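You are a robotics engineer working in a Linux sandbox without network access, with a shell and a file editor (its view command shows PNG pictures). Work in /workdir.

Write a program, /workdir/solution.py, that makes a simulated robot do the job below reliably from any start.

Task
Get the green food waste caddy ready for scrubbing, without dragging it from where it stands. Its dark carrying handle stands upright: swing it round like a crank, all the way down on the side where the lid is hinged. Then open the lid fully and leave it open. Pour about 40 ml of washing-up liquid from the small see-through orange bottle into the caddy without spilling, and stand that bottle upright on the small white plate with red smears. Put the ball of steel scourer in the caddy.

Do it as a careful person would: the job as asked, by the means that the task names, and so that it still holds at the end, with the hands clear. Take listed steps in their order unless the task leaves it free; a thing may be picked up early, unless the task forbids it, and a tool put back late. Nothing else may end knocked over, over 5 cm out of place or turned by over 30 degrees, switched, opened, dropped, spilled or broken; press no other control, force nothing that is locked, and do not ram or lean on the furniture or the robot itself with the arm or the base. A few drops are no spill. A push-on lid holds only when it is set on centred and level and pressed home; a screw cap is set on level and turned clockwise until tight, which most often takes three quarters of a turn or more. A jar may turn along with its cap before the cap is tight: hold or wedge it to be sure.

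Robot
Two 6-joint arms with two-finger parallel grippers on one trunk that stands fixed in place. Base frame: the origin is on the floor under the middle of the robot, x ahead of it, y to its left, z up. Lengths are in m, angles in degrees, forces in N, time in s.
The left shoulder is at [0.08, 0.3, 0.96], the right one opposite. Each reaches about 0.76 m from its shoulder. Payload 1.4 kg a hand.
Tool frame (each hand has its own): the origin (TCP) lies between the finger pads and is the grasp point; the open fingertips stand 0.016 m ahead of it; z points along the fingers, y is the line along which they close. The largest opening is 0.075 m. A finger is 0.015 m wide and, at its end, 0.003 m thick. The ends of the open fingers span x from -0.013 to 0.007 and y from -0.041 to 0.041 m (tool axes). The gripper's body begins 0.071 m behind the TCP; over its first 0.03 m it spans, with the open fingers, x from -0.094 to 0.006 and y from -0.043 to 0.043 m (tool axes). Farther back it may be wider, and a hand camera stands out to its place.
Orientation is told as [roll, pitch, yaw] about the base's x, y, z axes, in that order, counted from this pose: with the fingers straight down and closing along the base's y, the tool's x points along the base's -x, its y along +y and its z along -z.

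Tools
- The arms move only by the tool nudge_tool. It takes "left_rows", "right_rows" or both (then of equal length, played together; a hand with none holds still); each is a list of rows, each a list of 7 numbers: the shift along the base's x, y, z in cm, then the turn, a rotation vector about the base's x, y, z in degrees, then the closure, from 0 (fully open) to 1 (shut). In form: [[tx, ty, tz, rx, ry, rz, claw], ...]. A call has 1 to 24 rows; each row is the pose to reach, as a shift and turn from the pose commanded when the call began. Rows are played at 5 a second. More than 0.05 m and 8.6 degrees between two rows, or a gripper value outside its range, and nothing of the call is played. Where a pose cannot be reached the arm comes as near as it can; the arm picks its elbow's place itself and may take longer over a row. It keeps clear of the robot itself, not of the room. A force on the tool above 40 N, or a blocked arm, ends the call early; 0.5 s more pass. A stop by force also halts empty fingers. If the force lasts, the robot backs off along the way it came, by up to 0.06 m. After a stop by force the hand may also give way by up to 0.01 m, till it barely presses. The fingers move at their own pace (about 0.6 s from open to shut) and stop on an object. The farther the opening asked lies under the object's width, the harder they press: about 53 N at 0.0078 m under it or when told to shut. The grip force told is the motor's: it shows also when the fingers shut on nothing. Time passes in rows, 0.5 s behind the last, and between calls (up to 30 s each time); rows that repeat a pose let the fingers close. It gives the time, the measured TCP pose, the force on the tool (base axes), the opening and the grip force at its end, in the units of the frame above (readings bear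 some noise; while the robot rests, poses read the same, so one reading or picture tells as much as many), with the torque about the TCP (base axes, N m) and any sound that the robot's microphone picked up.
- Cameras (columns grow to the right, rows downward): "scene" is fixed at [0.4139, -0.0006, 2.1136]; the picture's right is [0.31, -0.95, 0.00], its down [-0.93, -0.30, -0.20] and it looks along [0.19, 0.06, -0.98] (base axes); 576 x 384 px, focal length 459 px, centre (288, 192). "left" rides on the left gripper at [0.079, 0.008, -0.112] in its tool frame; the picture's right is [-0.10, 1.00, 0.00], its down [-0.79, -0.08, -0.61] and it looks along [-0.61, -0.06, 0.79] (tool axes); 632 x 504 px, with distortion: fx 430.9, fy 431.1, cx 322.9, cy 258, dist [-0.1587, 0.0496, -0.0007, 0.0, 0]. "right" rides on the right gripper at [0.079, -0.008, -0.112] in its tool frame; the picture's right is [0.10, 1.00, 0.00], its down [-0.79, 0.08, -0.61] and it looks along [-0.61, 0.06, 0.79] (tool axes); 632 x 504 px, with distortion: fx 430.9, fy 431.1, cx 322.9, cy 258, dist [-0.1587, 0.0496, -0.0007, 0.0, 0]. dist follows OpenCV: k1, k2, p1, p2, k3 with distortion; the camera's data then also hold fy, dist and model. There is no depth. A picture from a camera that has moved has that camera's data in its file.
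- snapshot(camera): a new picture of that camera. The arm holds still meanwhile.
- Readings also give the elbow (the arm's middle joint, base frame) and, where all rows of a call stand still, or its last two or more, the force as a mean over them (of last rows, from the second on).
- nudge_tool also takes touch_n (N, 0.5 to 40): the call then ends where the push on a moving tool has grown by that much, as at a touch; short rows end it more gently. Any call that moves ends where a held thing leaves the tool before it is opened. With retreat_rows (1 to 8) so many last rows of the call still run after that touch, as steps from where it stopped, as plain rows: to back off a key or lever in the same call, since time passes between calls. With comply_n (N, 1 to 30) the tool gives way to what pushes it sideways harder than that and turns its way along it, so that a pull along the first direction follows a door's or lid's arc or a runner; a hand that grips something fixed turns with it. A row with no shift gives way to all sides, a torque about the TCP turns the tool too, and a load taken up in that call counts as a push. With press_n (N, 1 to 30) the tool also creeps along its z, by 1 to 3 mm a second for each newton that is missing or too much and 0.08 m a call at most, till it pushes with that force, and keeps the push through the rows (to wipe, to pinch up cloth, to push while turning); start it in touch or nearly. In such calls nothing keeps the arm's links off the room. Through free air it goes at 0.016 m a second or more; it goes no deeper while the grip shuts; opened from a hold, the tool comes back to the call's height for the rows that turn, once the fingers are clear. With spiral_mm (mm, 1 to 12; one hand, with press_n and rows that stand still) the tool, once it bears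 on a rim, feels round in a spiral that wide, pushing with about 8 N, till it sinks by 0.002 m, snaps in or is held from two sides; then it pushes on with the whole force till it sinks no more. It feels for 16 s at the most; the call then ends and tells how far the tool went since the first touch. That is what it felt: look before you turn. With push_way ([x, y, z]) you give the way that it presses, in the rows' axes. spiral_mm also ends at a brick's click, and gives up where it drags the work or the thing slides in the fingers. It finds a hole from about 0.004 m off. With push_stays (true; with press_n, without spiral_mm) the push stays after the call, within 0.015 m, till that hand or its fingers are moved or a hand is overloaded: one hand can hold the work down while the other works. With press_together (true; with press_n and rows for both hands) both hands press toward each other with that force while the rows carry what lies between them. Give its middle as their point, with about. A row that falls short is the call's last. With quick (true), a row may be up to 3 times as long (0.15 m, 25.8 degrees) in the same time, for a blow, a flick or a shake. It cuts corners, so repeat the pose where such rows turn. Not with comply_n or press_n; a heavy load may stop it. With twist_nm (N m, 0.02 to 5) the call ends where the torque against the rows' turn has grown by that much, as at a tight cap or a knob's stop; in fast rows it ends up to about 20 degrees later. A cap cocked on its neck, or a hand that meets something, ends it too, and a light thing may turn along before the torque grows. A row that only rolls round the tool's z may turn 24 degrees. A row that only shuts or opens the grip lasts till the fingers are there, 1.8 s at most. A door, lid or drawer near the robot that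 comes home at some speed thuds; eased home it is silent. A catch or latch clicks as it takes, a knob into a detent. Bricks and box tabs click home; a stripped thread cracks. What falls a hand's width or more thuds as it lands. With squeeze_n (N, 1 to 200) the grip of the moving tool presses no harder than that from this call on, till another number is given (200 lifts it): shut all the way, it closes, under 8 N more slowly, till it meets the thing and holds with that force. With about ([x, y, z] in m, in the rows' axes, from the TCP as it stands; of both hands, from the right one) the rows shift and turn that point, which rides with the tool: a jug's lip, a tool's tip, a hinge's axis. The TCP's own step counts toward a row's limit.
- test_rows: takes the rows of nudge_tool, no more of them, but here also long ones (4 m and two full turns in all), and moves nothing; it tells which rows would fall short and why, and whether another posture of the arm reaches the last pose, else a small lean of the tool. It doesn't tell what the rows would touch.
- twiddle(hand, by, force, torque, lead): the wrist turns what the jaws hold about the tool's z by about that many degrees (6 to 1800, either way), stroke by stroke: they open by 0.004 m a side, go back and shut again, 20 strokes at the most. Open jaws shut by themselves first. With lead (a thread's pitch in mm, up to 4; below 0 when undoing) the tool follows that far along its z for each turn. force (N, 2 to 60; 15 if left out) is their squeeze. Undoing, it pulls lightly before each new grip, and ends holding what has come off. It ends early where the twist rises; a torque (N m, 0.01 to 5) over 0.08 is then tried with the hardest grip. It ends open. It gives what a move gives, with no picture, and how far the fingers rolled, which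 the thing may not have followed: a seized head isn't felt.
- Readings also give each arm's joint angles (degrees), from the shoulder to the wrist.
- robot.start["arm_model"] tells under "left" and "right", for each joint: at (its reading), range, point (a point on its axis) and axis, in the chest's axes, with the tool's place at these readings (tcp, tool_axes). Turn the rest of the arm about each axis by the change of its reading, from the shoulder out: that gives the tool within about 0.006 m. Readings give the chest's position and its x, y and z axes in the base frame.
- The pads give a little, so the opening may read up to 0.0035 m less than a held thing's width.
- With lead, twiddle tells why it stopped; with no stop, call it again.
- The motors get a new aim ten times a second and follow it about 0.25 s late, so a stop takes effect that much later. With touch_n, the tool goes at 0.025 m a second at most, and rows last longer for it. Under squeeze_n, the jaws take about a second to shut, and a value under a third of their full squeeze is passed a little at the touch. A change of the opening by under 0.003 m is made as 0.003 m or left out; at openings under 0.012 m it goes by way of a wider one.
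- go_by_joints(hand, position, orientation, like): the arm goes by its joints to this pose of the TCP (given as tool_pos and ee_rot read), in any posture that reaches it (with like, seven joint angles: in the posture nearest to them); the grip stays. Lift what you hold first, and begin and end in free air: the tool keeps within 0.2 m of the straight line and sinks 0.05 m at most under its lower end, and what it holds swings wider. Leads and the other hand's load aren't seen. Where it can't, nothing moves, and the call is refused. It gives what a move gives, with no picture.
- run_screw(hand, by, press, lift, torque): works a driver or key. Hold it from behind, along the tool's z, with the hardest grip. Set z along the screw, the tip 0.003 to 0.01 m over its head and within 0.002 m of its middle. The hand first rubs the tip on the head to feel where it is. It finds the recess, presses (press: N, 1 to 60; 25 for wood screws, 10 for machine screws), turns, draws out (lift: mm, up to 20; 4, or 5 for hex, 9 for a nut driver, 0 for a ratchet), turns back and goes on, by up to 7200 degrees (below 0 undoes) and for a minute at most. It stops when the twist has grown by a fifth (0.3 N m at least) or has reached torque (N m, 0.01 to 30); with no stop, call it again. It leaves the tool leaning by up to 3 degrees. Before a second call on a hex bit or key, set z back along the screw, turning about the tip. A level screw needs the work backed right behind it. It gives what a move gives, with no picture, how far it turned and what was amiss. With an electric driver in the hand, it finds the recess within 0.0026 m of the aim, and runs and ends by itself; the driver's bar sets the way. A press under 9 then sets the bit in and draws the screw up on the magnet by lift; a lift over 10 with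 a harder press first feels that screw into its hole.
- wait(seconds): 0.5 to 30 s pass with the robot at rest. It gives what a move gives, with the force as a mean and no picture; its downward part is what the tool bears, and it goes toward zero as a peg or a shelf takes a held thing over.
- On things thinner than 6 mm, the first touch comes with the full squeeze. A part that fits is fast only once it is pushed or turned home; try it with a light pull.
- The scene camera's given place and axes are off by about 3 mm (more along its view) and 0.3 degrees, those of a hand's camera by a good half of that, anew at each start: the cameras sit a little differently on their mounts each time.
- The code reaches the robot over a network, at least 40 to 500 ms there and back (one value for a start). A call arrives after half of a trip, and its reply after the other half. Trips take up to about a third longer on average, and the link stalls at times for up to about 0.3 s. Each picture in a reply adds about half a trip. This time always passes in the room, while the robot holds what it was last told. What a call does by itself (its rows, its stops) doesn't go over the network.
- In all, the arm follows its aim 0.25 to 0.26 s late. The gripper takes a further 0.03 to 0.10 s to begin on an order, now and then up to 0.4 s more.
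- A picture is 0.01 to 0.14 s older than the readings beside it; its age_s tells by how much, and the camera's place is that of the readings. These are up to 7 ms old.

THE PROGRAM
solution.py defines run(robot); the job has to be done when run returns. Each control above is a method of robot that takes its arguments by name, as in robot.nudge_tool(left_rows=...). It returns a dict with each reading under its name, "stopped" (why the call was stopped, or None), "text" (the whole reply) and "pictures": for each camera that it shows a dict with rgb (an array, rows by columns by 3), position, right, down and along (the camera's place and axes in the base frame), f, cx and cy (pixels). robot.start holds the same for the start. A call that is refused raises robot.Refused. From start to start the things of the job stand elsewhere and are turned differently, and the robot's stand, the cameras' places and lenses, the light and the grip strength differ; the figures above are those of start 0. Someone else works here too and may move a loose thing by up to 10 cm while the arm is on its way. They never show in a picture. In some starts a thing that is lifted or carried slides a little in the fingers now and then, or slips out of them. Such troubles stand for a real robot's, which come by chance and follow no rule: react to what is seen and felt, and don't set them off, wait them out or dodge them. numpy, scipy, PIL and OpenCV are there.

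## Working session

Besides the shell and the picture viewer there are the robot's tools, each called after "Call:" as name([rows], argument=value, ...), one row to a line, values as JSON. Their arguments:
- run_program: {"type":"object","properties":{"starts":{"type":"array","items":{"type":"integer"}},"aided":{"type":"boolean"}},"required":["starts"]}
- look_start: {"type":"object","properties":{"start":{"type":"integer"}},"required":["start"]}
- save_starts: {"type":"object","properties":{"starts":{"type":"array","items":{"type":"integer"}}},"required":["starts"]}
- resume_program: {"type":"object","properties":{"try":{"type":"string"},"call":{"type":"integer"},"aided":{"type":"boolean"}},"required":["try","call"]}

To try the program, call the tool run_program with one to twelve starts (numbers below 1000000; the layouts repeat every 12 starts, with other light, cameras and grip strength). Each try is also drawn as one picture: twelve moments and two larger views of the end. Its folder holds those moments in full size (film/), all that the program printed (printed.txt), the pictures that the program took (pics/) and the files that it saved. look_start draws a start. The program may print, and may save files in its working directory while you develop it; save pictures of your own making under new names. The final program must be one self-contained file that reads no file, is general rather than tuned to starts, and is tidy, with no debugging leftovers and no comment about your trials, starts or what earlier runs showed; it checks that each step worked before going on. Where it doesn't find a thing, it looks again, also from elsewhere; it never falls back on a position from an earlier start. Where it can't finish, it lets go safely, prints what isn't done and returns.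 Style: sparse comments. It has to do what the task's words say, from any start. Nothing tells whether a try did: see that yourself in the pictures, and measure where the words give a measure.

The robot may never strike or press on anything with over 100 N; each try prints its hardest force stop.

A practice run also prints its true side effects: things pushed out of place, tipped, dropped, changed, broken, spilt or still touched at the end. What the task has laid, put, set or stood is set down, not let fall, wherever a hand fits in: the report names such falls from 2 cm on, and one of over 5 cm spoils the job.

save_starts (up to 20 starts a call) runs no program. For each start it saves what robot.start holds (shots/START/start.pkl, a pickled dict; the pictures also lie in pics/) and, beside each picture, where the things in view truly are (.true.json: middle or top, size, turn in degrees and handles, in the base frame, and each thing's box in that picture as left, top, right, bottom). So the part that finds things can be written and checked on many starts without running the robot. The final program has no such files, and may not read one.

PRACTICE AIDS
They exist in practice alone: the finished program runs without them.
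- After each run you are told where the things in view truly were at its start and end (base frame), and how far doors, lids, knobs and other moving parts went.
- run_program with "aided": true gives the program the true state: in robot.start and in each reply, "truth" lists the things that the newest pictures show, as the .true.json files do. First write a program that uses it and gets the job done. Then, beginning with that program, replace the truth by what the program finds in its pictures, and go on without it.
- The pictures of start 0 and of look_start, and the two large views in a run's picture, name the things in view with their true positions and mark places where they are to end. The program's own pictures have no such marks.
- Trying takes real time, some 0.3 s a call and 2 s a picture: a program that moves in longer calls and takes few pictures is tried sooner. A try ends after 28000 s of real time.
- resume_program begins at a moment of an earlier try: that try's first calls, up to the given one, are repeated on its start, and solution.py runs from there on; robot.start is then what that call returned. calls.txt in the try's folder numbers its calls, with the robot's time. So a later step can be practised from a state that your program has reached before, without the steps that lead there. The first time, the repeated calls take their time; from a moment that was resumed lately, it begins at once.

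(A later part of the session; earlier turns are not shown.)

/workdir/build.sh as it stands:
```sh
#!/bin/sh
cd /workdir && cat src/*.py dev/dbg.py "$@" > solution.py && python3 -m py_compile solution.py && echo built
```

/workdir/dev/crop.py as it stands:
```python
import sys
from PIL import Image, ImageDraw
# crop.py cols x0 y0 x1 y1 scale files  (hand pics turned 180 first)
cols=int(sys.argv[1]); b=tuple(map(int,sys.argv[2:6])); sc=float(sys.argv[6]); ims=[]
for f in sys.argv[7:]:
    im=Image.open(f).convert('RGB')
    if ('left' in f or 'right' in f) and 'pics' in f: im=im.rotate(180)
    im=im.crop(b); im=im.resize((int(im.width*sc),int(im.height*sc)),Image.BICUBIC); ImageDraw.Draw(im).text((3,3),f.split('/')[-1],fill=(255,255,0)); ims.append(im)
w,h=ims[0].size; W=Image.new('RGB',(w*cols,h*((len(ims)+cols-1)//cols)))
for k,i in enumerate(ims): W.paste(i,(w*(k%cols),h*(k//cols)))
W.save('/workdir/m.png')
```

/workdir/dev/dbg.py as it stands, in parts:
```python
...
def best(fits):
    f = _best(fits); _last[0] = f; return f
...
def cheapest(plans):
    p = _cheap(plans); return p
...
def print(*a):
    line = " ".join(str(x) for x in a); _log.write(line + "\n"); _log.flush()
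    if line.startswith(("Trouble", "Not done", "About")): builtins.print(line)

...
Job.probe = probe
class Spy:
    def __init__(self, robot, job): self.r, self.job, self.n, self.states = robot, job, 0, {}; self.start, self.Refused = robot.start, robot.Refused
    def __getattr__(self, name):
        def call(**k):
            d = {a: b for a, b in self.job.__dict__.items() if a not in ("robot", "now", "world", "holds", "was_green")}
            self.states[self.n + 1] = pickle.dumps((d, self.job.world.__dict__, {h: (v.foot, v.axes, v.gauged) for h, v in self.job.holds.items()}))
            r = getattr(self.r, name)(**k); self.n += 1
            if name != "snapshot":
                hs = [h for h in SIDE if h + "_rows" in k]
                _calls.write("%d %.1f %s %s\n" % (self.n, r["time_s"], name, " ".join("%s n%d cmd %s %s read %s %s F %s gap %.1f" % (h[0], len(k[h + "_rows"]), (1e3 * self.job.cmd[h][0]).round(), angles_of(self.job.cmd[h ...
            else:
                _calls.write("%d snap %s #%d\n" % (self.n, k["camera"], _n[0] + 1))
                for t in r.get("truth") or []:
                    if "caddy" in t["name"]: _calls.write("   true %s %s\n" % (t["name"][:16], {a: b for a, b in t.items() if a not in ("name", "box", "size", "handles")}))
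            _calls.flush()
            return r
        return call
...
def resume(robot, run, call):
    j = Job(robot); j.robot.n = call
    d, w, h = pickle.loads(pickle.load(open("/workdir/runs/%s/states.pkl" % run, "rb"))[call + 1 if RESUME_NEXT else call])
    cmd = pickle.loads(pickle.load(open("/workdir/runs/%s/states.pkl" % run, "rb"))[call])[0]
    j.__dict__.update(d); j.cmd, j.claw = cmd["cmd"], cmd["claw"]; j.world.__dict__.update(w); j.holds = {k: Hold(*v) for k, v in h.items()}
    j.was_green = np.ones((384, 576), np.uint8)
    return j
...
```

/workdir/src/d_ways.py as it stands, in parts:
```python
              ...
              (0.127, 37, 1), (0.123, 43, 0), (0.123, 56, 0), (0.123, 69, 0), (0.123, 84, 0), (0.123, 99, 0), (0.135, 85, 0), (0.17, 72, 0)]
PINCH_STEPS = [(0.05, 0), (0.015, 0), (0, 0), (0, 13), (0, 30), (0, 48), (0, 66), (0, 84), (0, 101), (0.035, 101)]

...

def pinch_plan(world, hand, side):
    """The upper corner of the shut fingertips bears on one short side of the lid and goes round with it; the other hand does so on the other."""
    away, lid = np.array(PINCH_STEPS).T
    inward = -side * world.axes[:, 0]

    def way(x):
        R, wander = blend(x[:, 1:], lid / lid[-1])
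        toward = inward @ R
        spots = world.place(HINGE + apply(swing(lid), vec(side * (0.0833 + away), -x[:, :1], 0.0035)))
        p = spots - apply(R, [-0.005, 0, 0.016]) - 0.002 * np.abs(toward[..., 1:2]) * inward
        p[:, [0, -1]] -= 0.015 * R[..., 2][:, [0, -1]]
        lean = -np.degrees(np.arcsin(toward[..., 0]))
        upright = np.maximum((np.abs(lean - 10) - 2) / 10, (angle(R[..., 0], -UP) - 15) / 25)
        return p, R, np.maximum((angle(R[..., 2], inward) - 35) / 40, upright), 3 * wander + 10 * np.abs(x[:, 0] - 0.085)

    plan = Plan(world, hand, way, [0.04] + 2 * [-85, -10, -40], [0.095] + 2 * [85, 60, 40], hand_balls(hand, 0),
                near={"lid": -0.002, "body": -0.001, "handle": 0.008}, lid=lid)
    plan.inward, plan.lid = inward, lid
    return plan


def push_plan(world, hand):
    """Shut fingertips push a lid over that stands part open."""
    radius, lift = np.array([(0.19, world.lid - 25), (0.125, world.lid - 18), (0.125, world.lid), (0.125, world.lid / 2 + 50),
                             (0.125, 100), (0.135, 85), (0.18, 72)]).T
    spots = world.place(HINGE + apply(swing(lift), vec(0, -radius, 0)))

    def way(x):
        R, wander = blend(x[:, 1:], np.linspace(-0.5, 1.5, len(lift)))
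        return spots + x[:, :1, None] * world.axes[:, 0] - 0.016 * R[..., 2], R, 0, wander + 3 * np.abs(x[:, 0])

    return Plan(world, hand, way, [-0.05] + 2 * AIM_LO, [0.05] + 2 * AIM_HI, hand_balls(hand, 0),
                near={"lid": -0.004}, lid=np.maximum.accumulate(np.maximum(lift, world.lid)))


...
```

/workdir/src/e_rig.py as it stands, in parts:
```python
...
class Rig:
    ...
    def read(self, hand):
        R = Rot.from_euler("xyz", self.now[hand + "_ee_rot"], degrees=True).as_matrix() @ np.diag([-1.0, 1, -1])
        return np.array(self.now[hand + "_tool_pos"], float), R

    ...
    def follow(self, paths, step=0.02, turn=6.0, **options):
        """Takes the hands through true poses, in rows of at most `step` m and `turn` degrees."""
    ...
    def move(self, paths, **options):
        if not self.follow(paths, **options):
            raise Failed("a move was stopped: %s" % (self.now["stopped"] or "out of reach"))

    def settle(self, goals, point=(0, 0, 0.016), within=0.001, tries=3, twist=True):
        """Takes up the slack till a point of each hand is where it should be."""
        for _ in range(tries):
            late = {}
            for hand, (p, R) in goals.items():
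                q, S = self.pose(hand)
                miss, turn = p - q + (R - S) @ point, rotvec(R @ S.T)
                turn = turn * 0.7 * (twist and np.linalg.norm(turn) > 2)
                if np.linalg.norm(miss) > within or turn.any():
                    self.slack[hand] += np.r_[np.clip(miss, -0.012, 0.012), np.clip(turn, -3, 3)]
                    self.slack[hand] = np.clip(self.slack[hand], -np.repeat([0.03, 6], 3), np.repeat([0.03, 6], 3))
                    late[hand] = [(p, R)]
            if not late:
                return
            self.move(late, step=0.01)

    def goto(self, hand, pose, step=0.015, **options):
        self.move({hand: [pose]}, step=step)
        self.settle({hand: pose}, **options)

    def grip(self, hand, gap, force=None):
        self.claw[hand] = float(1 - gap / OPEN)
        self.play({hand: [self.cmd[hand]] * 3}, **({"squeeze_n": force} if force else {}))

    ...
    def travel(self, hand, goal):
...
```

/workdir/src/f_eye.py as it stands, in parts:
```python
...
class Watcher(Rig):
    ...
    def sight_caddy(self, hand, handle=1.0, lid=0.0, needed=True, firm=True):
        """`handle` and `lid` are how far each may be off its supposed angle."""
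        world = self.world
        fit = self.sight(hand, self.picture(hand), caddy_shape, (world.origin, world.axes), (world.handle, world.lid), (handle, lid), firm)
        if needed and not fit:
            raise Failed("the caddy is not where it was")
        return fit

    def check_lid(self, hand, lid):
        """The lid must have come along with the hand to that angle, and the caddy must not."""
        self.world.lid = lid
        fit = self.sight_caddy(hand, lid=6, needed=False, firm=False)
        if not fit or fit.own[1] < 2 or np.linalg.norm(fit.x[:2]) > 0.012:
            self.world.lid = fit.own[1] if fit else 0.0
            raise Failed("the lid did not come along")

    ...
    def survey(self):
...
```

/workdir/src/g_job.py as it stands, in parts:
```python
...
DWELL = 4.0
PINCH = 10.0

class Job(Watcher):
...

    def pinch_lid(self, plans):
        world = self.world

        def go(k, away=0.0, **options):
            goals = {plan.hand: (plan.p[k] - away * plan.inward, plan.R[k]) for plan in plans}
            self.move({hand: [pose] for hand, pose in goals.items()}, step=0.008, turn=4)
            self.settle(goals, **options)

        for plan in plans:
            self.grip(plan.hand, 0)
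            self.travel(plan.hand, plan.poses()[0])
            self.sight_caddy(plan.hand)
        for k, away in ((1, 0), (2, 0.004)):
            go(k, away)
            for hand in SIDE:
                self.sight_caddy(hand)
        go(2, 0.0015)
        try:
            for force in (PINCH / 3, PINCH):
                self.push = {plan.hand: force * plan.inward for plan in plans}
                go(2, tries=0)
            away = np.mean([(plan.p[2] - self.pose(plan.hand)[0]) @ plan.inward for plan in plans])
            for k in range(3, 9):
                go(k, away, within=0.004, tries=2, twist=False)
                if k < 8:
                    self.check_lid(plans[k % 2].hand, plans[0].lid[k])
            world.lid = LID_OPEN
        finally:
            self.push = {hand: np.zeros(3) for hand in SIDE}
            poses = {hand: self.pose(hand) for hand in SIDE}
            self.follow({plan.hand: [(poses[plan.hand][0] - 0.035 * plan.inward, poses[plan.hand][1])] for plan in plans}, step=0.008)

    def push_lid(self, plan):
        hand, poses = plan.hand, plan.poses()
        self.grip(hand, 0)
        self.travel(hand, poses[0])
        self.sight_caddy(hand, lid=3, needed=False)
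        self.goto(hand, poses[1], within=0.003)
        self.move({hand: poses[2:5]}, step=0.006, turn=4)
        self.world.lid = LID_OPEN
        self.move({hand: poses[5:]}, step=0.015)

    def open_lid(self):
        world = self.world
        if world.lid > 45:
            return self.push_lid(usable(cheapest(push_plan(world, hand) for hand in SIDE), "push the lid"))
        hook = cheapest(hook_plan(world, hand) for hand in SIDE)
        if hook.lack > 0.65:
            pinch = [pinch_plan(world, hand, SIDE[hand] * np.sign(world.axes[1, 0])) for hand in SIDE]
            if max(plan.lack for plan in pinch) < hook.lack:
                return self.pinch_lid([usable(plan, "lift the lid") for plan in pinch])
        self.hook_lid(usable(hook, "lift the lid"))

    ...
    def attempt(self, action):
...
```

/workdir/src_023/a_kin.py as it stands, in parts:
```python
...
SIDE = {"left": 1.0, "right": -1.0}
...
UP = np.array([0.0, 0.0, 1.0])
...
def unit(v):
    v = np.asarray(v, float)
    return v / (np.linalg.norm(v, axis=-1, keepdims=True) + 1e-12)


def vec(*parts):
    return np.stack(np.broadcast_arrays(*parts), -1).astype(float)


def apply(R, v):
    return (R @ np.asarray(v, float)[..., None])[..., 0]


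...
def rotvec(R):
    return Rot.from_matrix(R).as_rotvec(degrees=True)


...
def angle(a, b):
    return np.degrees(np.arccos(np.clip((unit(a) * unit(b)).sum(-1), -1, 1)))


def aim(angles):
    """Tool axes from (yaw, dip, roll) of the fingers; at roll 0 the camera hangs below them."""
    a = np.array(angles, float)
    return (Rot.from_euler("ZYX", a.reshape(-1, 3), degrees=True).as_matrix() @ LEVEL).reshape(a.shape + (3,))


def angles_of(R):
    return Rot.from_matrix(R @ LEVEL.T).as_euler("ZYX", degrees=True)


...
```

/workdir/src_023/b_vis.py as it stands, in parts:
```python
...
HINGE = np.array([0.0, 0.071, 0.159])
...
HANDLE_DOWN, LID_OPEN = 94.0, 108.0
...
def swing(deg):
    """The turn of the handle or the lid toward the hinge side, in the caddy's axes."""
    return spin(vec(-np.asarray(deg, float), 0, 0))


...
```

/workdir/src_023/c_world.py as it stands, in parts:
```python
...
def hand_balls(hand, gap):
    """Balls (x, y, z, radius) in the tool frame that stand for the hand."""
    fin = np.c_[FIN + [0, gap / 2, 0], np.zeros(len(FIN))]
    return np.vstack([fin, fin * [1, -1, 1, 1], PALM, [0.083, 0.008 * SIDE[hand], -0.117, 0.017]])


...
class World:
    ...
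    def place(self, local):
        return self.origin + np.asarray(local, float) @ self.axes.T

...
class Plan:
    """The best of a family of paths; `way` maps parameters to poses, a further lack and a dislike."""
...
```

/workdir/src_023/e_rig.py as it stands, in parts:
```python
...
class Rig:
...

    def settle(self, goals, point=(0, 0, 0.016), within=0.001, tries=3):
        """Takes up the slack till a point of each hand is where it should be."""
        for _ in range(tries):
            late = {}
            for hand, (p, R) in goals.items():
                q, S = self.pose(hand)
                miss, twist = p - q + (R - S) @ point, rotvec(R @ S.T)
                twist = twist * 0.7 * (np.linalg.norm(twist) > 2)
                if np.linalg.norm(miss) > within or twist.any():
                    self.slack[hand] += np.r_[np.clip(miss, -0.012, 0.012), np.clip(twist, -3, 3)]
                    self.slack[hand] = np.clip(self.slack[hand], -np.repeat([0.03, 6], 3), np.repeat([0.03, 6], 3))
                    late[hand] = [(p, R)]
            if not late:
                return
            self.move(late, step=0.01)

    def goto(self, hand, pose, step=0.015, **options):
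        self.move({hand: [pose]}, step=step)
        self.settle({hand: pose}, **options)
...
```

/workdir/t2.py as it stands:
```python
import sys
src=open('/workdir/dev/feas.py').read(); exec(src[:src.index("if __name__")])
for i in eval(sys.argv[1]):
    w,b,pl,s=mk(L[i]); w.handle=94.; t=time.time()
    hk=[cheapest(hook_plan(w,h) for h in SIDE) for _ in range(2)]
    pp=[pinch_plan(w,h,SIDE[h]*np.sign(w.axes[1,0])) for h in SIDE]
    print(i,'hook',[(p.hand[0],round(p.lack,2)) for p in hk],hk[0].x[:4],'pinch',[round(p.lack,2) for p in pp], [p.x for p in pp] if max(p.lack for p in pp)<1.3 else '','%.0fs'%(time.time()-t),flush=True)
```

View /workdir/m.png

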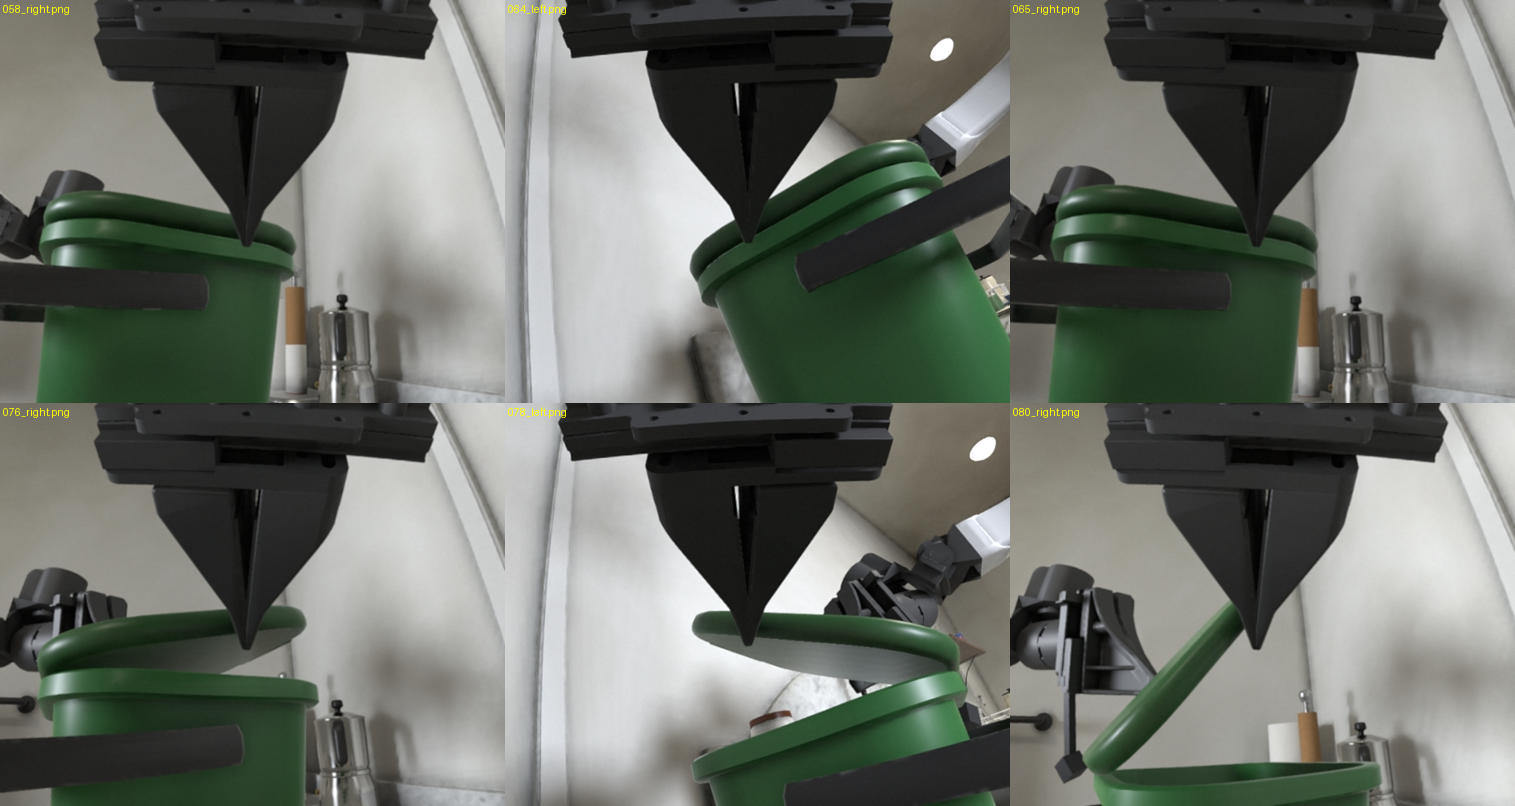

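Call:
resume_program(try="026_start67", call=22)

```text
start 67: the program ran to its end; ended at 58 s after 12 calls; force stops 0; side effects: none; picture: runs/029_start67/film.png
truly, at the start (base frame, m): food waste caddy handle middle [0.629, 0.091, 1.105], turned to 0.0 degrees (shut -94.0, open 94.0); food waste caddy lid middle [0.63, 0.09, 1.065], turned to -0.0 degrees (shut 0.0, open 108.0); washing-up liquid bottle middle [0.603, -0.241, 0.969], turned -4.0 degrees; food waste caddy middle [0.629, 0.09, 0.979], turned 72.0 degrees; side plate middle [0.418, -0.187, 0.91], turned 166.0 degrees; steel scourer middle [0.544, 0.264, 0.912], turned 82.0 degrees
truly, at the end (base frame, m): food waste caddy handle middle [0.558, 0.112, 1.025], turned to -94.0 degrees (shut -94.0, open 94.0); food waste caddy lid middle [0.63, 0.089, 1.065], turned to -0.0 degrees (shut 0.0, open 108.0); washing-up liquid bottle middle [0.603, -0.241, 0.969], turned -4.0 degrees; food waste caddy middle [0.629, 0.089, 0.979], turned 73.0 degrees; side plate middle [0.418, -0.187, 0.91], turned 166.0 degrees; steel scourer middle [0.544, 0.264, 0.912], turned 82.0 degrees; powder lid middle [0.717, -0.095, 1.124], turned -18.0 degrees; scouring powder canister middle [0.717, -0.095, 1.013], turned -18.0 degrees; soap pump middle [0.703, -0.196, 1.056], slid to -0.0 (shut 0.0, open 0.009); clear soap dispenser middle [0.708, -0.191, 0.972], turned -70.0 degrees
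truly, parts that move: food waste caddy handle turns from -94 (shut) to 94 (open) degrees: 0 at the start, -94 to 0 on the way, -94 at the end; food waste caddy lid turns from 0 (shut) to 108 (open) degrees: -0 at the start, -0 to -0 on the way, -0 at the end; soap pump slides from 0 (shut) to 9 (open) mm: -0 at the start, -0 to -0 on the way, -0 at the end
[ 0.4 -0.   1.2] [57.9  1.   1.6]
[ 0.4 -0.   1.2] [29.2  1.3  0.9]
[ 0.4 -0.   1.2] [-1.1  0.8  0.1]
```

```bash
cd /workdir && python3 dev/crop.py 3 0 100 632 504 0.8 $(ls runs/029_start67/pics/*left.png | tail -3)
```

```text
(no output)
```

View /workdir/m.png

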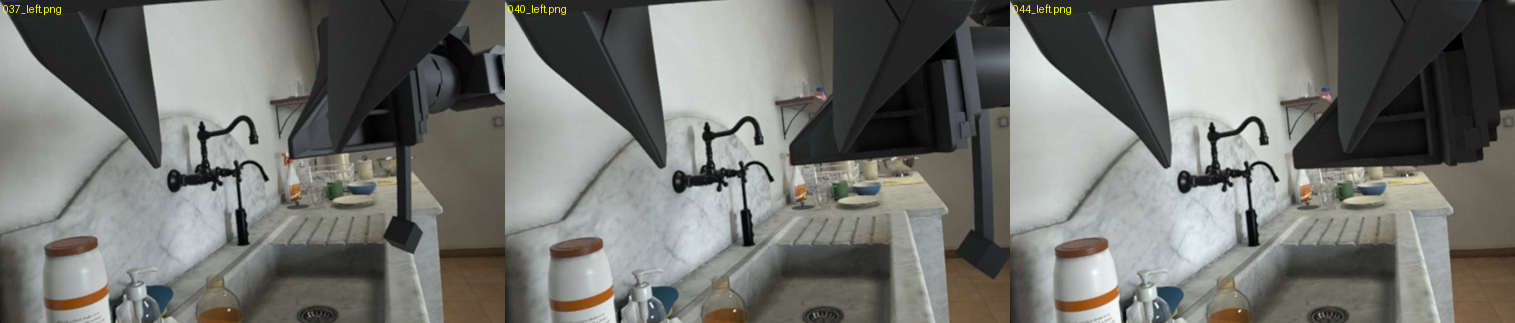

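```bash
cd /workdir && cat > dev/r5.py <<'EOF'
def main(robot):
    j = resume(robot, "026_start67", 22); w = j.world; h = "right"; j.parked = set(SIDE); j.survey()
    side = -1
    K = np.array([-0.01, 0.0057, -0.005])
    def pose(away, lid, rho, phi=45.0, dip=10.0):
        m = np.array([side * np.cos(np.radians(phi)) * np.cos(np.radians(rho)), -np.sin(np.radians(phi)) * np.cos(np.radians(rho)), -np.sin(np.radians(rho))])
        ml = m @ swing(lid); C = np.array([side * 0.0432, -0.0303, 0.163]) + 0.0401 * unit(ml * [1, 1, 0])
        if lid > 30: C[1] = min(C[1], -0.04)
        spot = w.place(HINGE + swing(lid) @ (C - HINGE) + away * m); m = w.axes @ m
        fwd = unit(np.cross(UP, m)) * -side; down = unit(np.cross(m, fwd)); down *= -np.sign(down[2])
        fwd = np.cos(np.radians(dip)) * fwd + np.sin(np.radians(dip)) * down
        t = np.radians(10.4); z = np.cos(t) * fwd - np.sin(t) * m; y = (-np.cos(t) * m - np.sin(t) * fwd) * -side
        R = np.array([np.cross(y, z), y, z]).T
        return spot - R @ (K * [1, -side, 1]), R
    def show(tag):
        r = j.robot.snapshot(camera=h); t = {t["name"]: t for t in r["truth"]}; lid = t["food waste caddy lid"]; c = t["food waste caddy"]
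        p, S = j.pose(h); tp = (p + S @ (K * [1, -side, 1]) - w.origin) @ w.axes
        builtins.print(tag, "K", 1e3 * tp, angles_of(S), "lid", lid["now"], "c", 1e3 * (np.array(c["centre"]) - piv0[0]) @ w.axes if piv0 else piv0.append(np.array(c["centre"])), "t", c["tilt"], "y", c["yaw"])
    piv0 = []; pt = K * [1, -side, 1]
    builtins.print(angles_of(pose(0, 0, -3)[1]), angles_of(pose(0, 20, 40)[1]))
    j.grip(h, 0); j.travel(h, pose(0.04, 0, -3)[0:2]); j.sight_caddy(h)
    for a in (0.015, 0.005):
        j.goto(h, pose(a, 0, -3), step=0.008, point=pt, within=0.002); j.sight_caddy(h, needed=False)
    show("near")
    j.goto(h, pose(0.001, 0, -3), step=0.008, point=pt, within=0.0015); show("touch")
    for a, lid, rho in ((-5, 0, -3), (-7, 5, -3), (-8, 9, 0), (-8, 14, 20), (-6, 20, 40), (-2, 32, 40), (0, 50, 35), (0, 75, 20), (0, 102, 10)):
        j.move({h: [pose(a / 1000, lid, rho)]}, step=0.006, turn=5); show(str((a, lid, rho)))
EOF
./build.sh dev/r5.py
```

```text
built
```

Call:
resume_program(try="026_start67", call=22, aided=true)

```text
start 67: the program ran to its end; ended at 76 s after 34 calls; force stops 0; side effects: none; picture: runs/030_start67/film.png
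truly, at the start (base frame, m): food waste caddy handle middle [0.629, 0.091, 1.105], turned to 0.0 degrees (shut -94.0, open 94.0); food waste caddy lid middle [0.63, 0.09, 1.065], turned to -0.0 degrees (shut 0.0, open 108.0); washing-up liquid bottle middle [0.603, -0.241, 0.969], turned -4.0 degrees; food waste caddy middle [0.629, 0.09, 0.979], turned 72.0 degrees; side plate middle [0.418, -0.187, 0.91], turned 166.0 degrees; steel scourer middle [0.544, 0.264, 0.912], turned 82.0 degrees
truly, at the end (base frame, m): food waste caddy handle middle [0.551, 0.126, 1.025], turned to -94.0 degrees (shut -94.0, open 94.0); food waste caddy lid middle [0.612, 0.081, 1.065], turned to -0.0 degrees (shut 0.0, open 108.0); washing-up liquid bottle middle [0.603, -0.241, 0.969], turned -4.0 degrees; food waste caddy middle [0.611, 0.082, 0.979], turned 54.0 degrees; side plate middle [0.418, -0.187, 0.91], turned 166.0 degrees; steel scourer middle [0.544, 0.264, 0.912], turned 82.0 degrees; powder lid middle [0.717, -0.095, 1.124], turned -18.0 degrees; scouring powder canister middle [0.717, -0.095, 1.013], turned -18.0 degrees; soap pump middle [0.703, -0.196, 1.056], slid to -0.0 (shut 0.0, open 0.009); clear soap dispenser middle [0.708, -0.191, 0.972], turned -70.0 degrees; crumpled paper towel middle [0.701, -0.267, 0.918], its own corners [[0.655, -0.213, 0.9], [0.757, -0.304, 0.892], [0.775, -0.269, 0.9], [0.665, -0.204, 0.902]], 55% lying open; creased paper towel middle [0.779, -0.237, 0.932], its own corners [[0.775, -0.175, 0.9], [0.812, -0.266, 0.9], [0.831, -0.289, 0.961], [0.761, -0.197, 0.973]], 29% lying open
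truly, parts that move: food waste caddy handle turns from -94 (shut) to 94 (open) degrees: 0 at the start, -94 to 0 on the way, -94 at the end; food waste caddy lid turns from 0 (shut) to 108 (open) degrees: -0 at the start, -0 to 19.8 on the way, -0 at the end; soap pump slides from 0 (shut) to 9 (open) mm: -0 at the start, -0 to -0 on the way, -0 at the end
[38.3 10.4 -1.2] [42.6  0.8 41. ]
near K [-73.7 -61.8 163. ] [38.6 10.  -1.1] lid -0.0 c None t 0 y 73.0
touch K [-71.3 -59.9 163. ] [38.5 10.  -1.2] lid -0.0 c [0. 0. 0.] t 0 y 73.0
(-5, 0, -3) K [-70.4 -59.8 162.7] [37.8 10.1 -1.3] lid -0.0 c [0. 0. 0.] t 0 y 73.0
(-7, 5, -3) K [-70.9 -58.5 165. ] [37.4 11.2 -1.1] lid 0.1 c [1.  0.3 0. ] t 0 y 73.0
(-8, 9, 0) K [-69.9 -56.8 168.1] [37.4 11.4  1.7] lid 0.7 c [0.7 1.2 1. ] t 1 y 73.0
(-8, 14, 20) K [-67.4 -52.5 176. ] [40.   7.9 21.4] lid -0.0 c [3.6 5.3 4. ] t 4 y 74.0
(-6, 20, 40) K [-72.1 -42.5 187.9] [41.5  2.9 41.1] lid -0.0 c [ 3.8 11.6  7. ] t 8 y 71.0
(-2, 32, 40) K [-80.8 -29.  209.5] [41.6  2.  40.7] lid 9.5 c [-1.2 14.3  6. ] t 6 y 65.0
(0, 50, 35) K [-83.1  -5.2 234.5] [41.6  2.8 36.6] lid 19.8 c [-3.9 19.7  6. ] t 7 y 59.0
(0, 75, 20) K [-78.2  40.8 257.7] [41.2  6.2 21.8] lid -0.0 c [-11.1  19.6   3. ] t 3 y 54.0
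(0, 102, 10) K [-75.6  95.6 260.1] [40.5  8.1 12.1] lid -0.0 c [-11.9  15.2   0. ] t 0 y 54.0
```

```bash
cd /workdir && sed -i 's/for a, lid, rho in .*/for a, lid, rho in ((-6, 0, -3), (-6, 5, -3), (-6, 9, -3), (-6, 13, -3), (-6, 17, -3), (-6, 22, 0), (-4, 28, 20), (-2, 36, 40), (0, 50, 35)):/' dev/r5.py && ./build.sh dev/r5.py
```

```text
built
```

Call:
resume_program(try="026_start67", call=22, aided=true)

```text
start 67: the program ran to its end; ended at 76 s after 37 calls; force stops 0; side effects: none; picture: runs/031_start67/film.png
truly, at the start (base frame, m): food waste caddy handle middle [0.629, 0.091, 1.105], turned to 0.0 degrees (shut -94.0, open 94.0); food waste caddy lid middle [0.63, 0.09, 1.065], turned to -0.0 degrees (shut 0.0, open 108.0); washing-up liquid bottle middle [0.603, -0.241, 0.969], turned -4.0 degrees; food waste caddy middle [0.629, 0.09, 0.979], turned 72.0 degrees; side plate middle [0.418, -0.187, 0.91], turned 166.0 degrees; steel scourer middle [0.544, 0.264, 0.912], turned 82.0 degrees
truly, at the end (base frame, m): food waste caddy handle middle [0.557, 0.112, 1.025], turned to -94.0 degrees (shut -94.0, open 94.0); food waste caddy lid middle [0.63, 0.089, 1.065], turned to -0.0 degrees (shut 0.0, open 108.0); washing-up liquid bottle middle [0.603, -0.241, 0.969], turned -4.0 degrees; food waste caddy middle [0.629, 0.089, 0.979], turned 73.0 degrees; side plate middle [0.418, -0.187, 0.91], turned 166.0 degrees; steel scourer middle [0.544, 0.264, 0.912], turned 82.0 degrees; powder lid middle [0.717, -0.095, 1.124], turned -18.0 degrees; scouring powder canister middle [0.717, -0.095, 1.013], turned -18.0 degrees; soap pump middle [0.703, -0.196, 1.056], slid to -0.0 (shut 0.0, open 0.009); clear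 soap dispenser middle [0.708, -0.191, 0.972], turned -70.0 degrees; crumpled paper towel middle [0.701, -0.267, 0.918], its own corners [[0.655, -0.213, 0.9], [0.757, -0.304, 0.892], [0.775, -0.269, 0.9], [0.665, -0.204, 0.902]], 55% lying open; creased paper towel middle [0.779, -0.237, 0.932], its own corners [[0.775, -0.175, 0.9], [0.812, -0.266, 0.9], [0.831, -0.289, 0.961], [0.761, -0.197, 0.973]], 29% lying open
truly, parts that move: food waste caddy handle turns from -94 (shut) to 94 (open) degrees: 0 at the start, -94 to 0 on the way, -94 at the end; food waste caddy lid turns from 0 (shut) to 108 (open) degrees: -0 at the start, -0 to -0 on the way, -0 at the end; soap pump slides from 0 (shut) to 9 (open) mm: -0 at the start, -0 to -0 on the way, -0 at the end
[38.3 10.4 -1.2] [42.6  0.8 41. ]
near K [-73.  -61.7 155.5] [38.4 11.1 -1.4] lid -0.0 c None t 0 y 73.0
touch K [-72.3 -58.9 166. ] [38.5 11.4 -1.3] lid -0.0 c [0. 0. 0.] t 0 y 73.0
(-6, 0, -3) K [-70.4 -57.3 165.7] [38.  11.3 -1.5] lid -0.0 c [0. 0. 0.] t 0 y 73.0
(-6, 5, -3) K [-70.3 -57.1 172.1] [37.8 11.6 -1.4] lid 0.0 c [0. 0. 0.] t 0 y 73.0
(-6, 9, -3) K [-70.6 -56.3 179.5] [37.8 11.9 -1.4] lid 0.0 c [0. 0. 0.] t 0 y 73.0
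(-6, 13, -3) K [-71.2 -55.2 184.6] [37.7 12.4 -1.3] lid 0.0 c [0. 0. 0.] t 0 y 73.0
(-6, 17, -3) K [-66.4 -48.9 199.3] [38.3 11.6 -1.4] lid -0.0 c [0. 0. 0.] t 0 y 73.0
(-6, 22, 0) K [-66.6 -44.9 210.7] [38.3 10.8  1.8] lid -0.0 c [0. 0. 0.] t 0 y 73.0
(-4, 28, 20) K [-71.8 -33.2 223.3] [41.7  7.  21.5] lid -0.0 c [0. 0. 0.] t 0 y 73.0
(-2, 36, 40) K [-79.1 -15.5 232. ] [42.7  1.6 41.2] lid -0.0 c [0. 0. 0.] t 0 y 73.0
(0, 50, 35) K [-82.2   1.9 250.7] [42.8  2.5 36.6] lid -0.0 c [0. 0. 0.] t 0 y 73.0
```

```bash
cd /workdir && python3 dev/crop.py 5 150 150 500 504 0.86 $(ls runs/031_start67/pics/*right.png | tail -11 | head -10)
```

```text
(no output)
```

View /workdir/m.png

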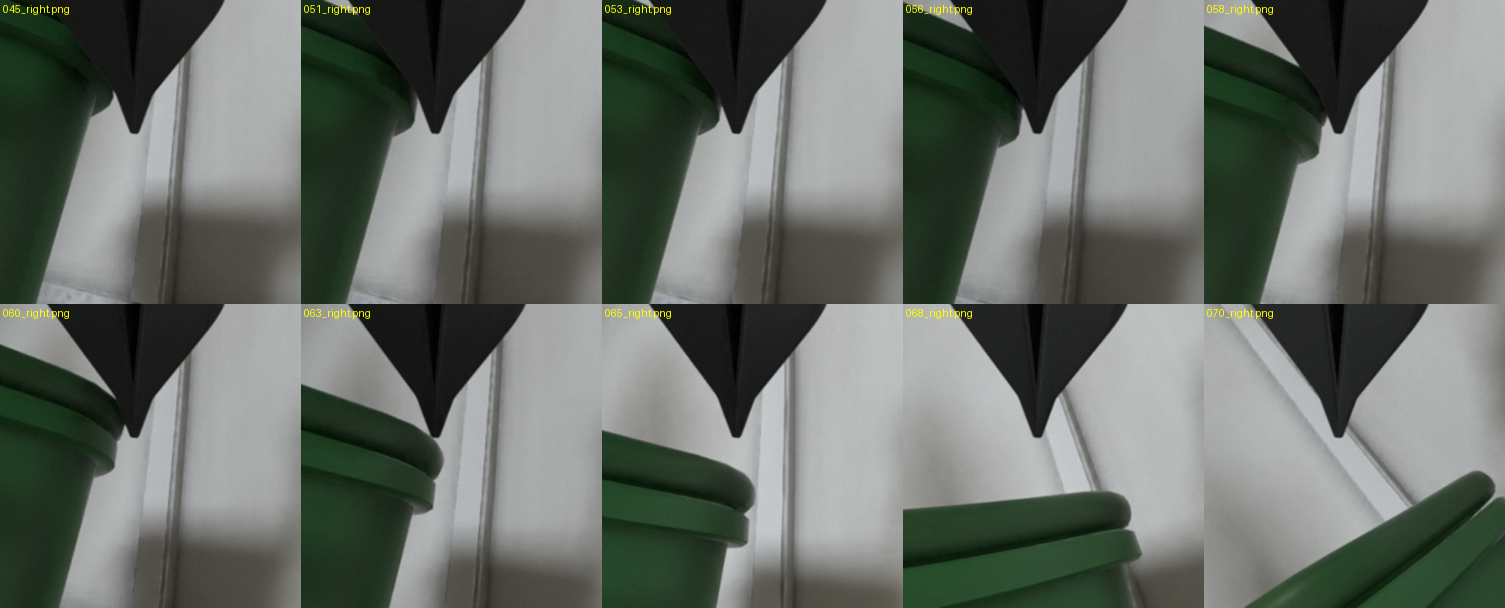

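```bash
cd /workdir
cp -r src src_026 && python3 - <<'EOF'
import re
p='src/d_ways.py'; s=open(p).read()
a=s.index('def pinch_plan'); b=s.index('def push_plan')
s=s[:a]+'''def pinch_plan(world, hand, side):
    """The upper corner of the shut fingertips bears on one short side of the lid and turns with it; the other hand does so on the other."""
    away, lid = np.array(PINCH_STEPS).T
    inward = -side * world.axes[:, 0]

    def way(x):
        R = world.axes @ swing(x[:, 1:2] * lid) @ world.axes.T @ aim(x[:, None, 2:])
        toward = inward @ R
        spots = world.place(HINGE + apply(swing(lid), vec(side * (0.0833 + away), -x[:, :1], 0.0055)))
        p = spots - apply(R, PINCH_TIP) - 0.002 * np.abs(toward[..., 1:2]) * inward
        p[:, [0, -1]] -= 0.015 * R[..., 2][:, [0, -1]]
        lean, askew = -np.degrees(np.arcsin(toward[..., 0])), angle(R[..., 2], inward)
        upright = np.maximum((np.abs(lean - 9) - 2) / 8, (angle(R[:, :1, :, 0], -UP) - 20) / 25)
        return p, R, np.maximum((askew - 35) / 40, upright), 0.5 * (1 - x[:, 1]) + askew[:, 0] / 200 + 10 * np.abs(x[:, 0] - 0.08)

    plan = Plan(world, hand, way, [0.05, 0, -85, -10, -45], [0.095, 1, 85, 45, 45], hand_balls(hand, 0),
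                near={"lid": -0.002, "body": -0.001, "handle": 0.008}, lid=lid)
    plan.inward, plan.lid = inward, lid
    return plan


'''+s[b:]
s=s.replace('''PINCH_STEPS = [(0.05, 0), (0.015, 0), (0, 0), (0, 13), (0, 30), (0, 48), (0, 66), (0, 84), (0, 101), (0.035, 101)]''',
'''PINCH_STEPS = [(0.05, 0), (0.015, 0), (0, 0), (0, 7), (0, 18), (0, 36), (0, 56), (0, 78), (0, 100), (0.035, 100)]
PINCH_TIP = np.array([-0.005, 0, 0.016])''')
open(p,'w').write(s)
p='src/e_rig.py'; s=open(p).read()
a=s.index('    def settle('); b=s.index('    def goto(')
s=s[:a]+'''    def settle(self, goals, point=(0, 0, 0.016), within=0.001, tries=3):
        """Takes up the slack till a point of each hand is where it should be; hands that press together share their miss along the push."""
        for _ in range(tries):
            poses, late = {hand: self.pose(hand) for hand in goals}, {}
            misses = {hand: p - poses[hand][0] + (R - poses[hand][1]) @ point for hand, (p, R) in goals.items()}
            for hand, (p, R) in goals.items():
                way, turn = unit(self.push[hand]), rotvec(R @ poses[hand][1].T)
                miss = misses[hand] + (np.mean(list(misses.values()), 0) - misses[hand]) @ way * way
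                turn = turn * 0.7 * (np.linalg.norm(turn) > 2 and not way.any())
                if np.linalg.norm(miss) > within or turn.any():
                    self.slack[hand] += np.r_[np.clip(miss, -0.012, 0.012), np.clip(turn, -3, 3)]
                    self.slack[hand] = np.clip(self.slack[hand], -np.repeat([0.03, 6], 3), np.repeat([0.03, 6], 3))
                    late[hand] = [(p, R)]
            if not late:
                return
            self.move(late, step=0.01)

'''+s[b:]
open(p,'w').write(s)
p='src/g_job.py'; s=open(p).read()
a=s.index('    def pinch_lid('); b=s.index('    def push_lid(')
s=s[:a]+'''    def pinch_lid(self, plans):
        world = self.world

        def go(k, away=0.0, **options):
            goals = {plan.hand: (plan.p[k] - away * plan.inward, plan.R[k]) for plan in plans}
            self.move({hand: [pose] for hand, pose in goals.items()}, step=0.008, turn=5)
            self.settle(goals, PINCH_TIP, **options)
            self.watch(plans, k)

        for plan in plans:
            self.grip(plan.hand, 0)
            self.travel(plan.hand, plan.poses()[0])
            self.sight_caddy(plan.hand)
        for k, away in ((1, 0), (2, 0.004)):
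            go(k, away, within=0.0015)
            for hand in SIDE:
                self.sight_caddy(hand)
        go(2, 0.001, within=0.0015)
        try:
            self.push = {plan.hand: PINCH * plan.inward for plan in plans}
            for k in range(2, 9):
                go(k, within=0.003, tries=1)
                if k in (4, 6):
                    self.check_lid(plans[k == 4].hand, plans[0].lid[k])
            world.lid = LID_OPEN
        finally:
            self.push = {hand: np.zeros(3) for hand in SIDE}
            poses = {hand: self.pose(hand) for hand in SIDE}
            self.follow({plan.hand: [(poses[plan.hand][0] - away * plan.inward, poses[plan.hand][1]) for away in (0, 0.035)] for plan in plans}, step=0.008)
            self.watch(plans, 9)

'''+s[b:]
s=s.replace('PINCH = 10.0','PINCH = 4.5')
open(p,'w').write(s)
p='dev/dbg.py'; s=open(p).read()
s=s.replace('class Spy:','''def watch(self, plans, k):
    w = self.world; out = "  k%d t%.0f" % (k, self.now["time_s"])
    for plan in plans:
        p, R = self.pose(plan.hand); miss = (p + R @ PINCH_TIP - plan.p[k] - plan.R[k] @ PINCH_TIP) @ w.axes @ swing(plan.lid[k])
        out += " %s %s" % (plan.hand[0], (1e3 * miss).round(1))
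    t = {t["name"]: t for t in self.robot.snapshot(camera="scene").get("truth") or []} if self.robot.start.get("truth") and k > 1 else {}
    if t:
        c = t["food waste caddy"]; C0.append(np.array(c["centre"]))
        out += " lid %s/%d c %s t%d y%d" % (t["food waste caddy lid"]["now"], plans[0].lid[k], (1e3 * (C0[-1] - C0[0]) @ w.axes).round(), c["tilt"], c["yaw"])
    if k == 1: out += " x " + " ".join(str((p.x * [1e3, 100, 1, 1, 1]).round()) for p in plans)
    print(out)
C0 = []
Job.watch = watch
class Spy:''')
open(p,'w').write(s)
EOF
python3 t2.py "[2,3,7]"
cat > dev/r6.py <<'EOF'
import json
def main(robot):
    c = [t for t in robot.start["truth"] if t["name"] == "food waste caddy"][0]["centre"]
    run, call = ("026_start62", 19) if c[0] > 0.66 else ("026_start67", 22) if c[0] > 0.6 else ("026_start63", 28)
    j = resume(robot, run, call); w = j.world; j.parked = set(SIDE); j.survey()
    j.attempt(lambda: j.pinch_lid([pinch_plan(w, hand, SIDE[hand] * np.sign(w.axes[1, 0])) for hand in SIDE]))
EOF
./build.sh dev/r6.py
```

```text
2 hook [('l', np.float64(1.13)), ('l', np.float64(1.45))] [  0.024 -42.423  -4.215 -75.274] pinch [np.float64(0.0), np.float64(1.01)] [array([  0.08 ,   1.   , -56.463,   6.464,  11.795]), array([ 0.05 ,  0.379, 44.456, 18.326, -3.674])] 4s
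3 hook [('l', np.float64(0.55)), ('l', np.float64(0.93))] [ -0.    -73.977  -3.129 -69.725] pinch [np.float64(0.0), np.float64(0.0)] [array([  0.08 ,   0.999, -66.286,  10.302,  -9.294]), array([ 0.08 ,  0.565, 78.982, 16.32 ,  9.721])] 5s
7 hook [('r', np.float64(1.49)), ('r', np.float64(1.58))] [ -0.024  52.632 -10.     64.211] pinch [np.float64(0.25), np.float64(0.0)] [array([  0.08 ,   0.28 , -63.636,   9.254,   7.046]), array([ 0.08 ,  1.   , 73.318,  6.938, 11.091])] 4s
built
```

```bash
cd /workdir && python3 - <<'EOF'
p='src/d_ways.py'; s=open(p).read()
s=s.replace('''def pinch_plan(world, hand, side):
    """The upper corner of the shut fingertips bears on one short side of the lid and turns with it; the other hand does so on the other."""
    away, lid = np.array(PINCH_STEPS).T
''','''def pinch_plan(world, hand, nearest, farthest):
    """The upper corner of the shut fingertips bears on a short side of the lid, within a range from the hinge, and turns with it."""
    away, lid = np.array(PINCH_STEPS).T
    side = SIDE[hand] * np.sign(world.axes[1, 0])
''')
s=s.replace("[0.05, 0, -85, -10, -45], [0.095, 1, 85, 45, 45]","[nearest, 0, -85, -10, -45], [farthest, 1, 85, 45, 45]").replace("(askew - 35) / 40, upright","(askew - 35) / 50, upright")
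s=s.replace('''def push_plan(''','''def pinch_plans(world):
    """The hands press right opposite each other, where the worse placed one does best."""
    radius = max((pinch_plan(world, hand, 0.055, 0.095) for hand in SIDE), key=lambda plan: plan.cost).x[0]
    return [cheapest(pinch_plan(world, hand, radius, radius) for _ in range(2)) for hand in SIDE]


def push_plan(''')
open(p,'w').write(s)
p='src/g_job.py'; s=open(p).read()
s=s.replace("[pinch_plan(world, hand, SIDE[hand] * np.sign(world.axes[1, 0])) for hand in SIDE]","pinch_plans(world)")
open(p,'w').write(s)
EOF
sed -i 's/\[pinch_plan(w, hand, SIDE\[hand\] \* np.sign(w.axes\[1, 0\])) for hand in SIDE\]/pinch_plans(w)/' dev/r6.py; sed -i 's/\[pinch_plan(w,h,SIDE\[h\]\*np.sign(w.axes\[1,0\])) for h in SIDE\]/pinch_plans(w)/' t2.py; ./build.sh dev/r6.py
```

```text
built
```

Call:
resume_program(try="026_start62", call=19, aided=true)

```text
start 62: the program ran to its end; ended at 72 s after 46 calls; force stops 0; side effects: none; picture: runs/032_start62/film.png
truly, at the start (base frame, m): food waste caddy handle middle [0.678, 0.026, 1.105], turned to 0.0 degrees (shut -94.0, open 94.0); food waste caddy lid middle [0.679, 0.026, 1.065], turned to -0.0 degrees (shut 0.0, open 108.0); washing-up liquid bottle middle [0.657, -0.205, 0.969], turned -58.0 degrees; food waste caddy middle [0.678, 0.025, 0.979], turned 119.0 degrees; side plate middle [0.459, -0.243, 0.91], turned 15.0 degrees; steel scourer middle [0.524, 0.172, 0.912], turned -121.0 degrees; left pan cupboard door middle [0.402, 0.484, 0.51], turned to 0.0 degrees (shut 0.0, open 108.0)
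truly, at the end (base frame, m): food waste caddy handle middle [0.594, -0.025, 1.025], turned to -94.0 degrees (shut -94.0, open 94.0); food waste caddy lid middle [0.666, 0.0, 1.065], turned to -0.0 degrees (shut 0.0, open 108.0); washing-up liquid bottle middle [0.657, -0.205, 0.969], turned -58.0 degrees; food waste caddy middle [0.665, -0.001, 0.979], turned 109.0 degrees; side plate middle [0.459, -0.243, 0.91], turned 15.0 degrees; steel scourer middle [0.524, 0.172, 0.912], turned -121.0 degrees; powder lid middle [0.767, -0.145, 1.124], turned -18.0 degrees; soap pump middle [0.753, -0.246, 1.056], slid to -0.0 (shut 0.0, open 0.009); scouring powder canister middle [0.767, -0.145, 1.013], turned -18.0 degrees; clear soap dispenser middle [0.758, -0.241, 0.972], turned -70.0 degrees; crumpled paper towel middle [0.751, -0.317, 0.918], its own corners [[0.705, -0.263, 0.9], [0.807, -0.354, 0.892], [0.825, -0.319, 0.9], [0.715, -0.254, 0.902]], 55% lying open; creased paper towel middle [0.829, -0.287, 0.932], its own corners [[0.825, -0.225, 0.9], [0.862, -0.316, 0.9], [0.881, -0.339, 0.961], [0.811, -0.247, 0.973]], 29% lying open; blue scouring cloth middle [0.877, -0.39, 0.935], its own corners [[0.825, -0.357, 0.915], [0.847, -0.447, 0.922], [0.922, -0.411, 0.958], [0.92, -0.329, 0.919]], 88% lying open
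truly, parts that move: food waste caddy handle turns from -94 (shut) to 94 (open) degrees: 0 at the start, -94 to 0 on the way, -94 at the end; food waste caddy lid turns from 0 (shut) to 108 (open) degrees: -0 at the start, -0 to 90.1 on the way, -0 at the end; left pan cupboard door turns from 0 (shut) to 108 (open) degrees: 0 at the start, 0 to 0 on the way, 0 at the end; soap pump slides from 0 (shut) to 9 (open) mm: -0 at the start, -0 to -0 on the way, -0 at the end
```

Call:
resume_program(try="026_start67", call=22, aided=true)

```text
start 67: the program ran to its end; ended at 89 s after 42 calls; force stops 0; side effects: none; picture: runs/033_start67/film.png
truly, at the start (base frame, m): food waste caddy handle middle [0.629, 0.091, 1.105], turned to 0.0 degrees (shut -94.0, open 94.0); food waste caddy lid middle [0.63, 0.09, 1.065], turned to -0.0 degrees (shut 0.0, open 108.0); washing-up liquid bottle middle [0.603, -0.241, 0.969], turned -4.0 degrees; food waste caddy middle [0.629, 0.09, 0.979], turned 72.0 degrees; side plate middle [0.418, -0.187, 0.91], turned 166.0 degrees; steel scourer middle [0.544, 0.264, 0.912], turned 82.0 degrees
truly, at the end (base frame, m): food waste caddy handle middle [0.562, 0.116, 1.025], turned to -94.0 degrees (shut -94.0, open 94.0); food waste caddy lid middle [0.54, 0.122, 1.126], turned to 108.0 degrees (shut 0.0, open 108.0); washing-up liquid bottle middle [0.603, -0.241, 0.969], turned -4.0 degrees; food waste caddy middle [0.633, 0.092, 0.979], turned 72.0 degrees; side plate middle [0.418, -0.187, 0.91], turned 166.0 degrees; steel scourer middle [0.544, 0.264, 0.912], turned 82.0 degrees; powder lid middle [0.717, -0.095, 1.124], turned -18.0 degrees; scouring powder canister middle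 [0.717, -0.095, 1.013], turned -18.0 degrees; soap pump middle [0.703, -0.196, 1.056], slid to -0.0 (shut 0.0, open 0.009); clear soap dispenser middle [0.708, -0.191, 0.972], turned -70.0 degrees; coffee pot middle [0.79, 0.44, 1.0], turned -120.0 degrees; crumpled paper towel middle [0.701, -0.267, 0.918], its own corners [[0.655, -0.213, 0.9], [0.757, -0.304, 0.892], [0.775, -0.269, 0.9], [0.665, -0.204, 0.902]], 55% lying open; creased paper towel middle [0.779, -0.237, 0.932], its own corners [[0.775, -0.175, 0.9], [0.812, -0.266, 0.9], [0.831, -0.289, 0.961], [0.761, -0.197, 0.973]], 29% lying open; knob middle [0.77, 0.63, 1.175], turned -90.0 degrees
truly, parts that move: food waste caddy handle turns from -94 (shut) to 94 (open) degrees: 0 at the start, -94 to 0 on the way, -94 at the end; food waste caddy lid turns from 0 (shut) to 108 (open) degrees: -0 at the start, -0 to 108 on the way, 108 at the end; soap pump slides from 0 (shut) to 9 (open) mm: -0 at the start, -0 to -0 on the way, -0 at the end
```

```bash
cd /workdir && for r in 032_start62 033_start67; do grep -E "^  k|Trou|NO|heard" runs/$r/log.txt | sed 's/  */ /g' | cut -c1-150; done
```

```text
 k1 t47 l [1.2 0.1 0.5] r [-0.9 0.6 -0.7] x [ 55. 100. -60. 7. 3.] [55. 41. 41. 18. 2.]
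 k2 t51 l [ 3.5 -0.4 2.1] r [-3.6 0.3 0.4] lid -0.0/0 c [0. 0. 0.] t0 y119
 k2 t54 l [ 0.6 -0.1 -1.4] r [-1.1 0.6 -0.2] lid -0.0/0 c [0. 0. 0.] t0 y119
 k2 t55 l [-0.2 0.4 -1.2] r [3.1 0.6 0.1] lid 0.0/0 c [0. 0. 0.] t0 y119
 k3 t57 l [-1. -2.8 -6.9] r [ 2.8 1.5 -6.1] lid -0.0/7 c [-1. -2. 0.] t0 y118
 k4 t59 l [-1.3 -0.6 -1.7] r [ 2. 2.7 -3.1] lid 15.8/18 c [-2. 1. 0.] t0 y118
 k5 t62 l [-2.7 0.6 1.3] r [ 0.3 2.6 -4.4] lid 35.6/36 c [-3. 1. 0.] t0 y119
 k6 t64 l [-2.5 -0.1 2.7] r [ 0.1 5.3 -4.1] lid 57.0/56 c [-4. 2. 0.] t0 y118
 k7 t67 l [-1.2 -1. -1. ] r [ 1.7 8.1 -2.5] lid 74.9/78 c [-7. 6. 0.] t0 y115
 k8 t70 l [-0.8 -2.5 -0.5] r [ 1.5 -1.7 -0.4] lid 89.6/100 c [-15. 18. 3.] t3 y114
heard t72 thud
 k9 t72 l [-21.9 -4.1 5.4] r [ 10.2 -37.3 -12.4] lid -0.0/100 c [-16. 24. 0.] t0 y109
 k1 t59 l [-0.2 0.2 1.9] r [0.7 1.3 0.3] x [ 80. 30. -63. 11. 5.] [ 80. 100. 70. 8. 8.]
 k2 t63 l [3.6 1. 1. ] r [-3.4 1.2 0.2] lid -0.0/0 c [0. 0. 0.] t0 y73
 k2 t67 l [-0.1 0.5 -0.5] r [-1.6 0.1 -0.6] lid -0.0/0 c [0. 0. 0.] t0 y73
 k2 t69 l [-1.7 0.2 0.1] r [-0.3 0.2 0. ] lid 0.3/0 c [ 1. -1. 0.] t0 y73
 k3 t72 l [-1.8 1.3 -5.1] r [-0.4 -1.8 -6. ] lid 3.1/7 c [ 1. -1. 0.] t0 y74
 k4 t73 l [ 0. -2.3 -0.8] r [ 1.2 -2.6 -1.3] lid 17.5/18 c [ 3. -3. 0.] t0 y73
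 k5 t77 l [-0.1 -1. 1.7] r [ 1. -2.1 -1.8] lid 36.7/36 c [ 4. -2. 0.] t0 y73
 k6 t80 l [ 0.7 -1.7 1.8] r [ 1.4 -0.9 -1.1] lid 57.1/56 c [ 5. -3. 0.] t0 y72
 k7 t83 l [ 0.8 -1.9 -0.8] r [ 1.6 -0.3 -1.8] lid 79.0/78 c [ 4. -3. 0.] t0 y72
 k8 t85 l [ 0.9 -0.1 -0.7] r [ 1.5 0.8 -2. ] lid 101.2/100 c [ 3. -3. 0.] t0 y71
 k9 t88 l [-13.1 -20.4 -9. ] r [21.6 -2.8 -0.7] lid 108.0/100 c [ 4. -3. 0.] t0 y72
```

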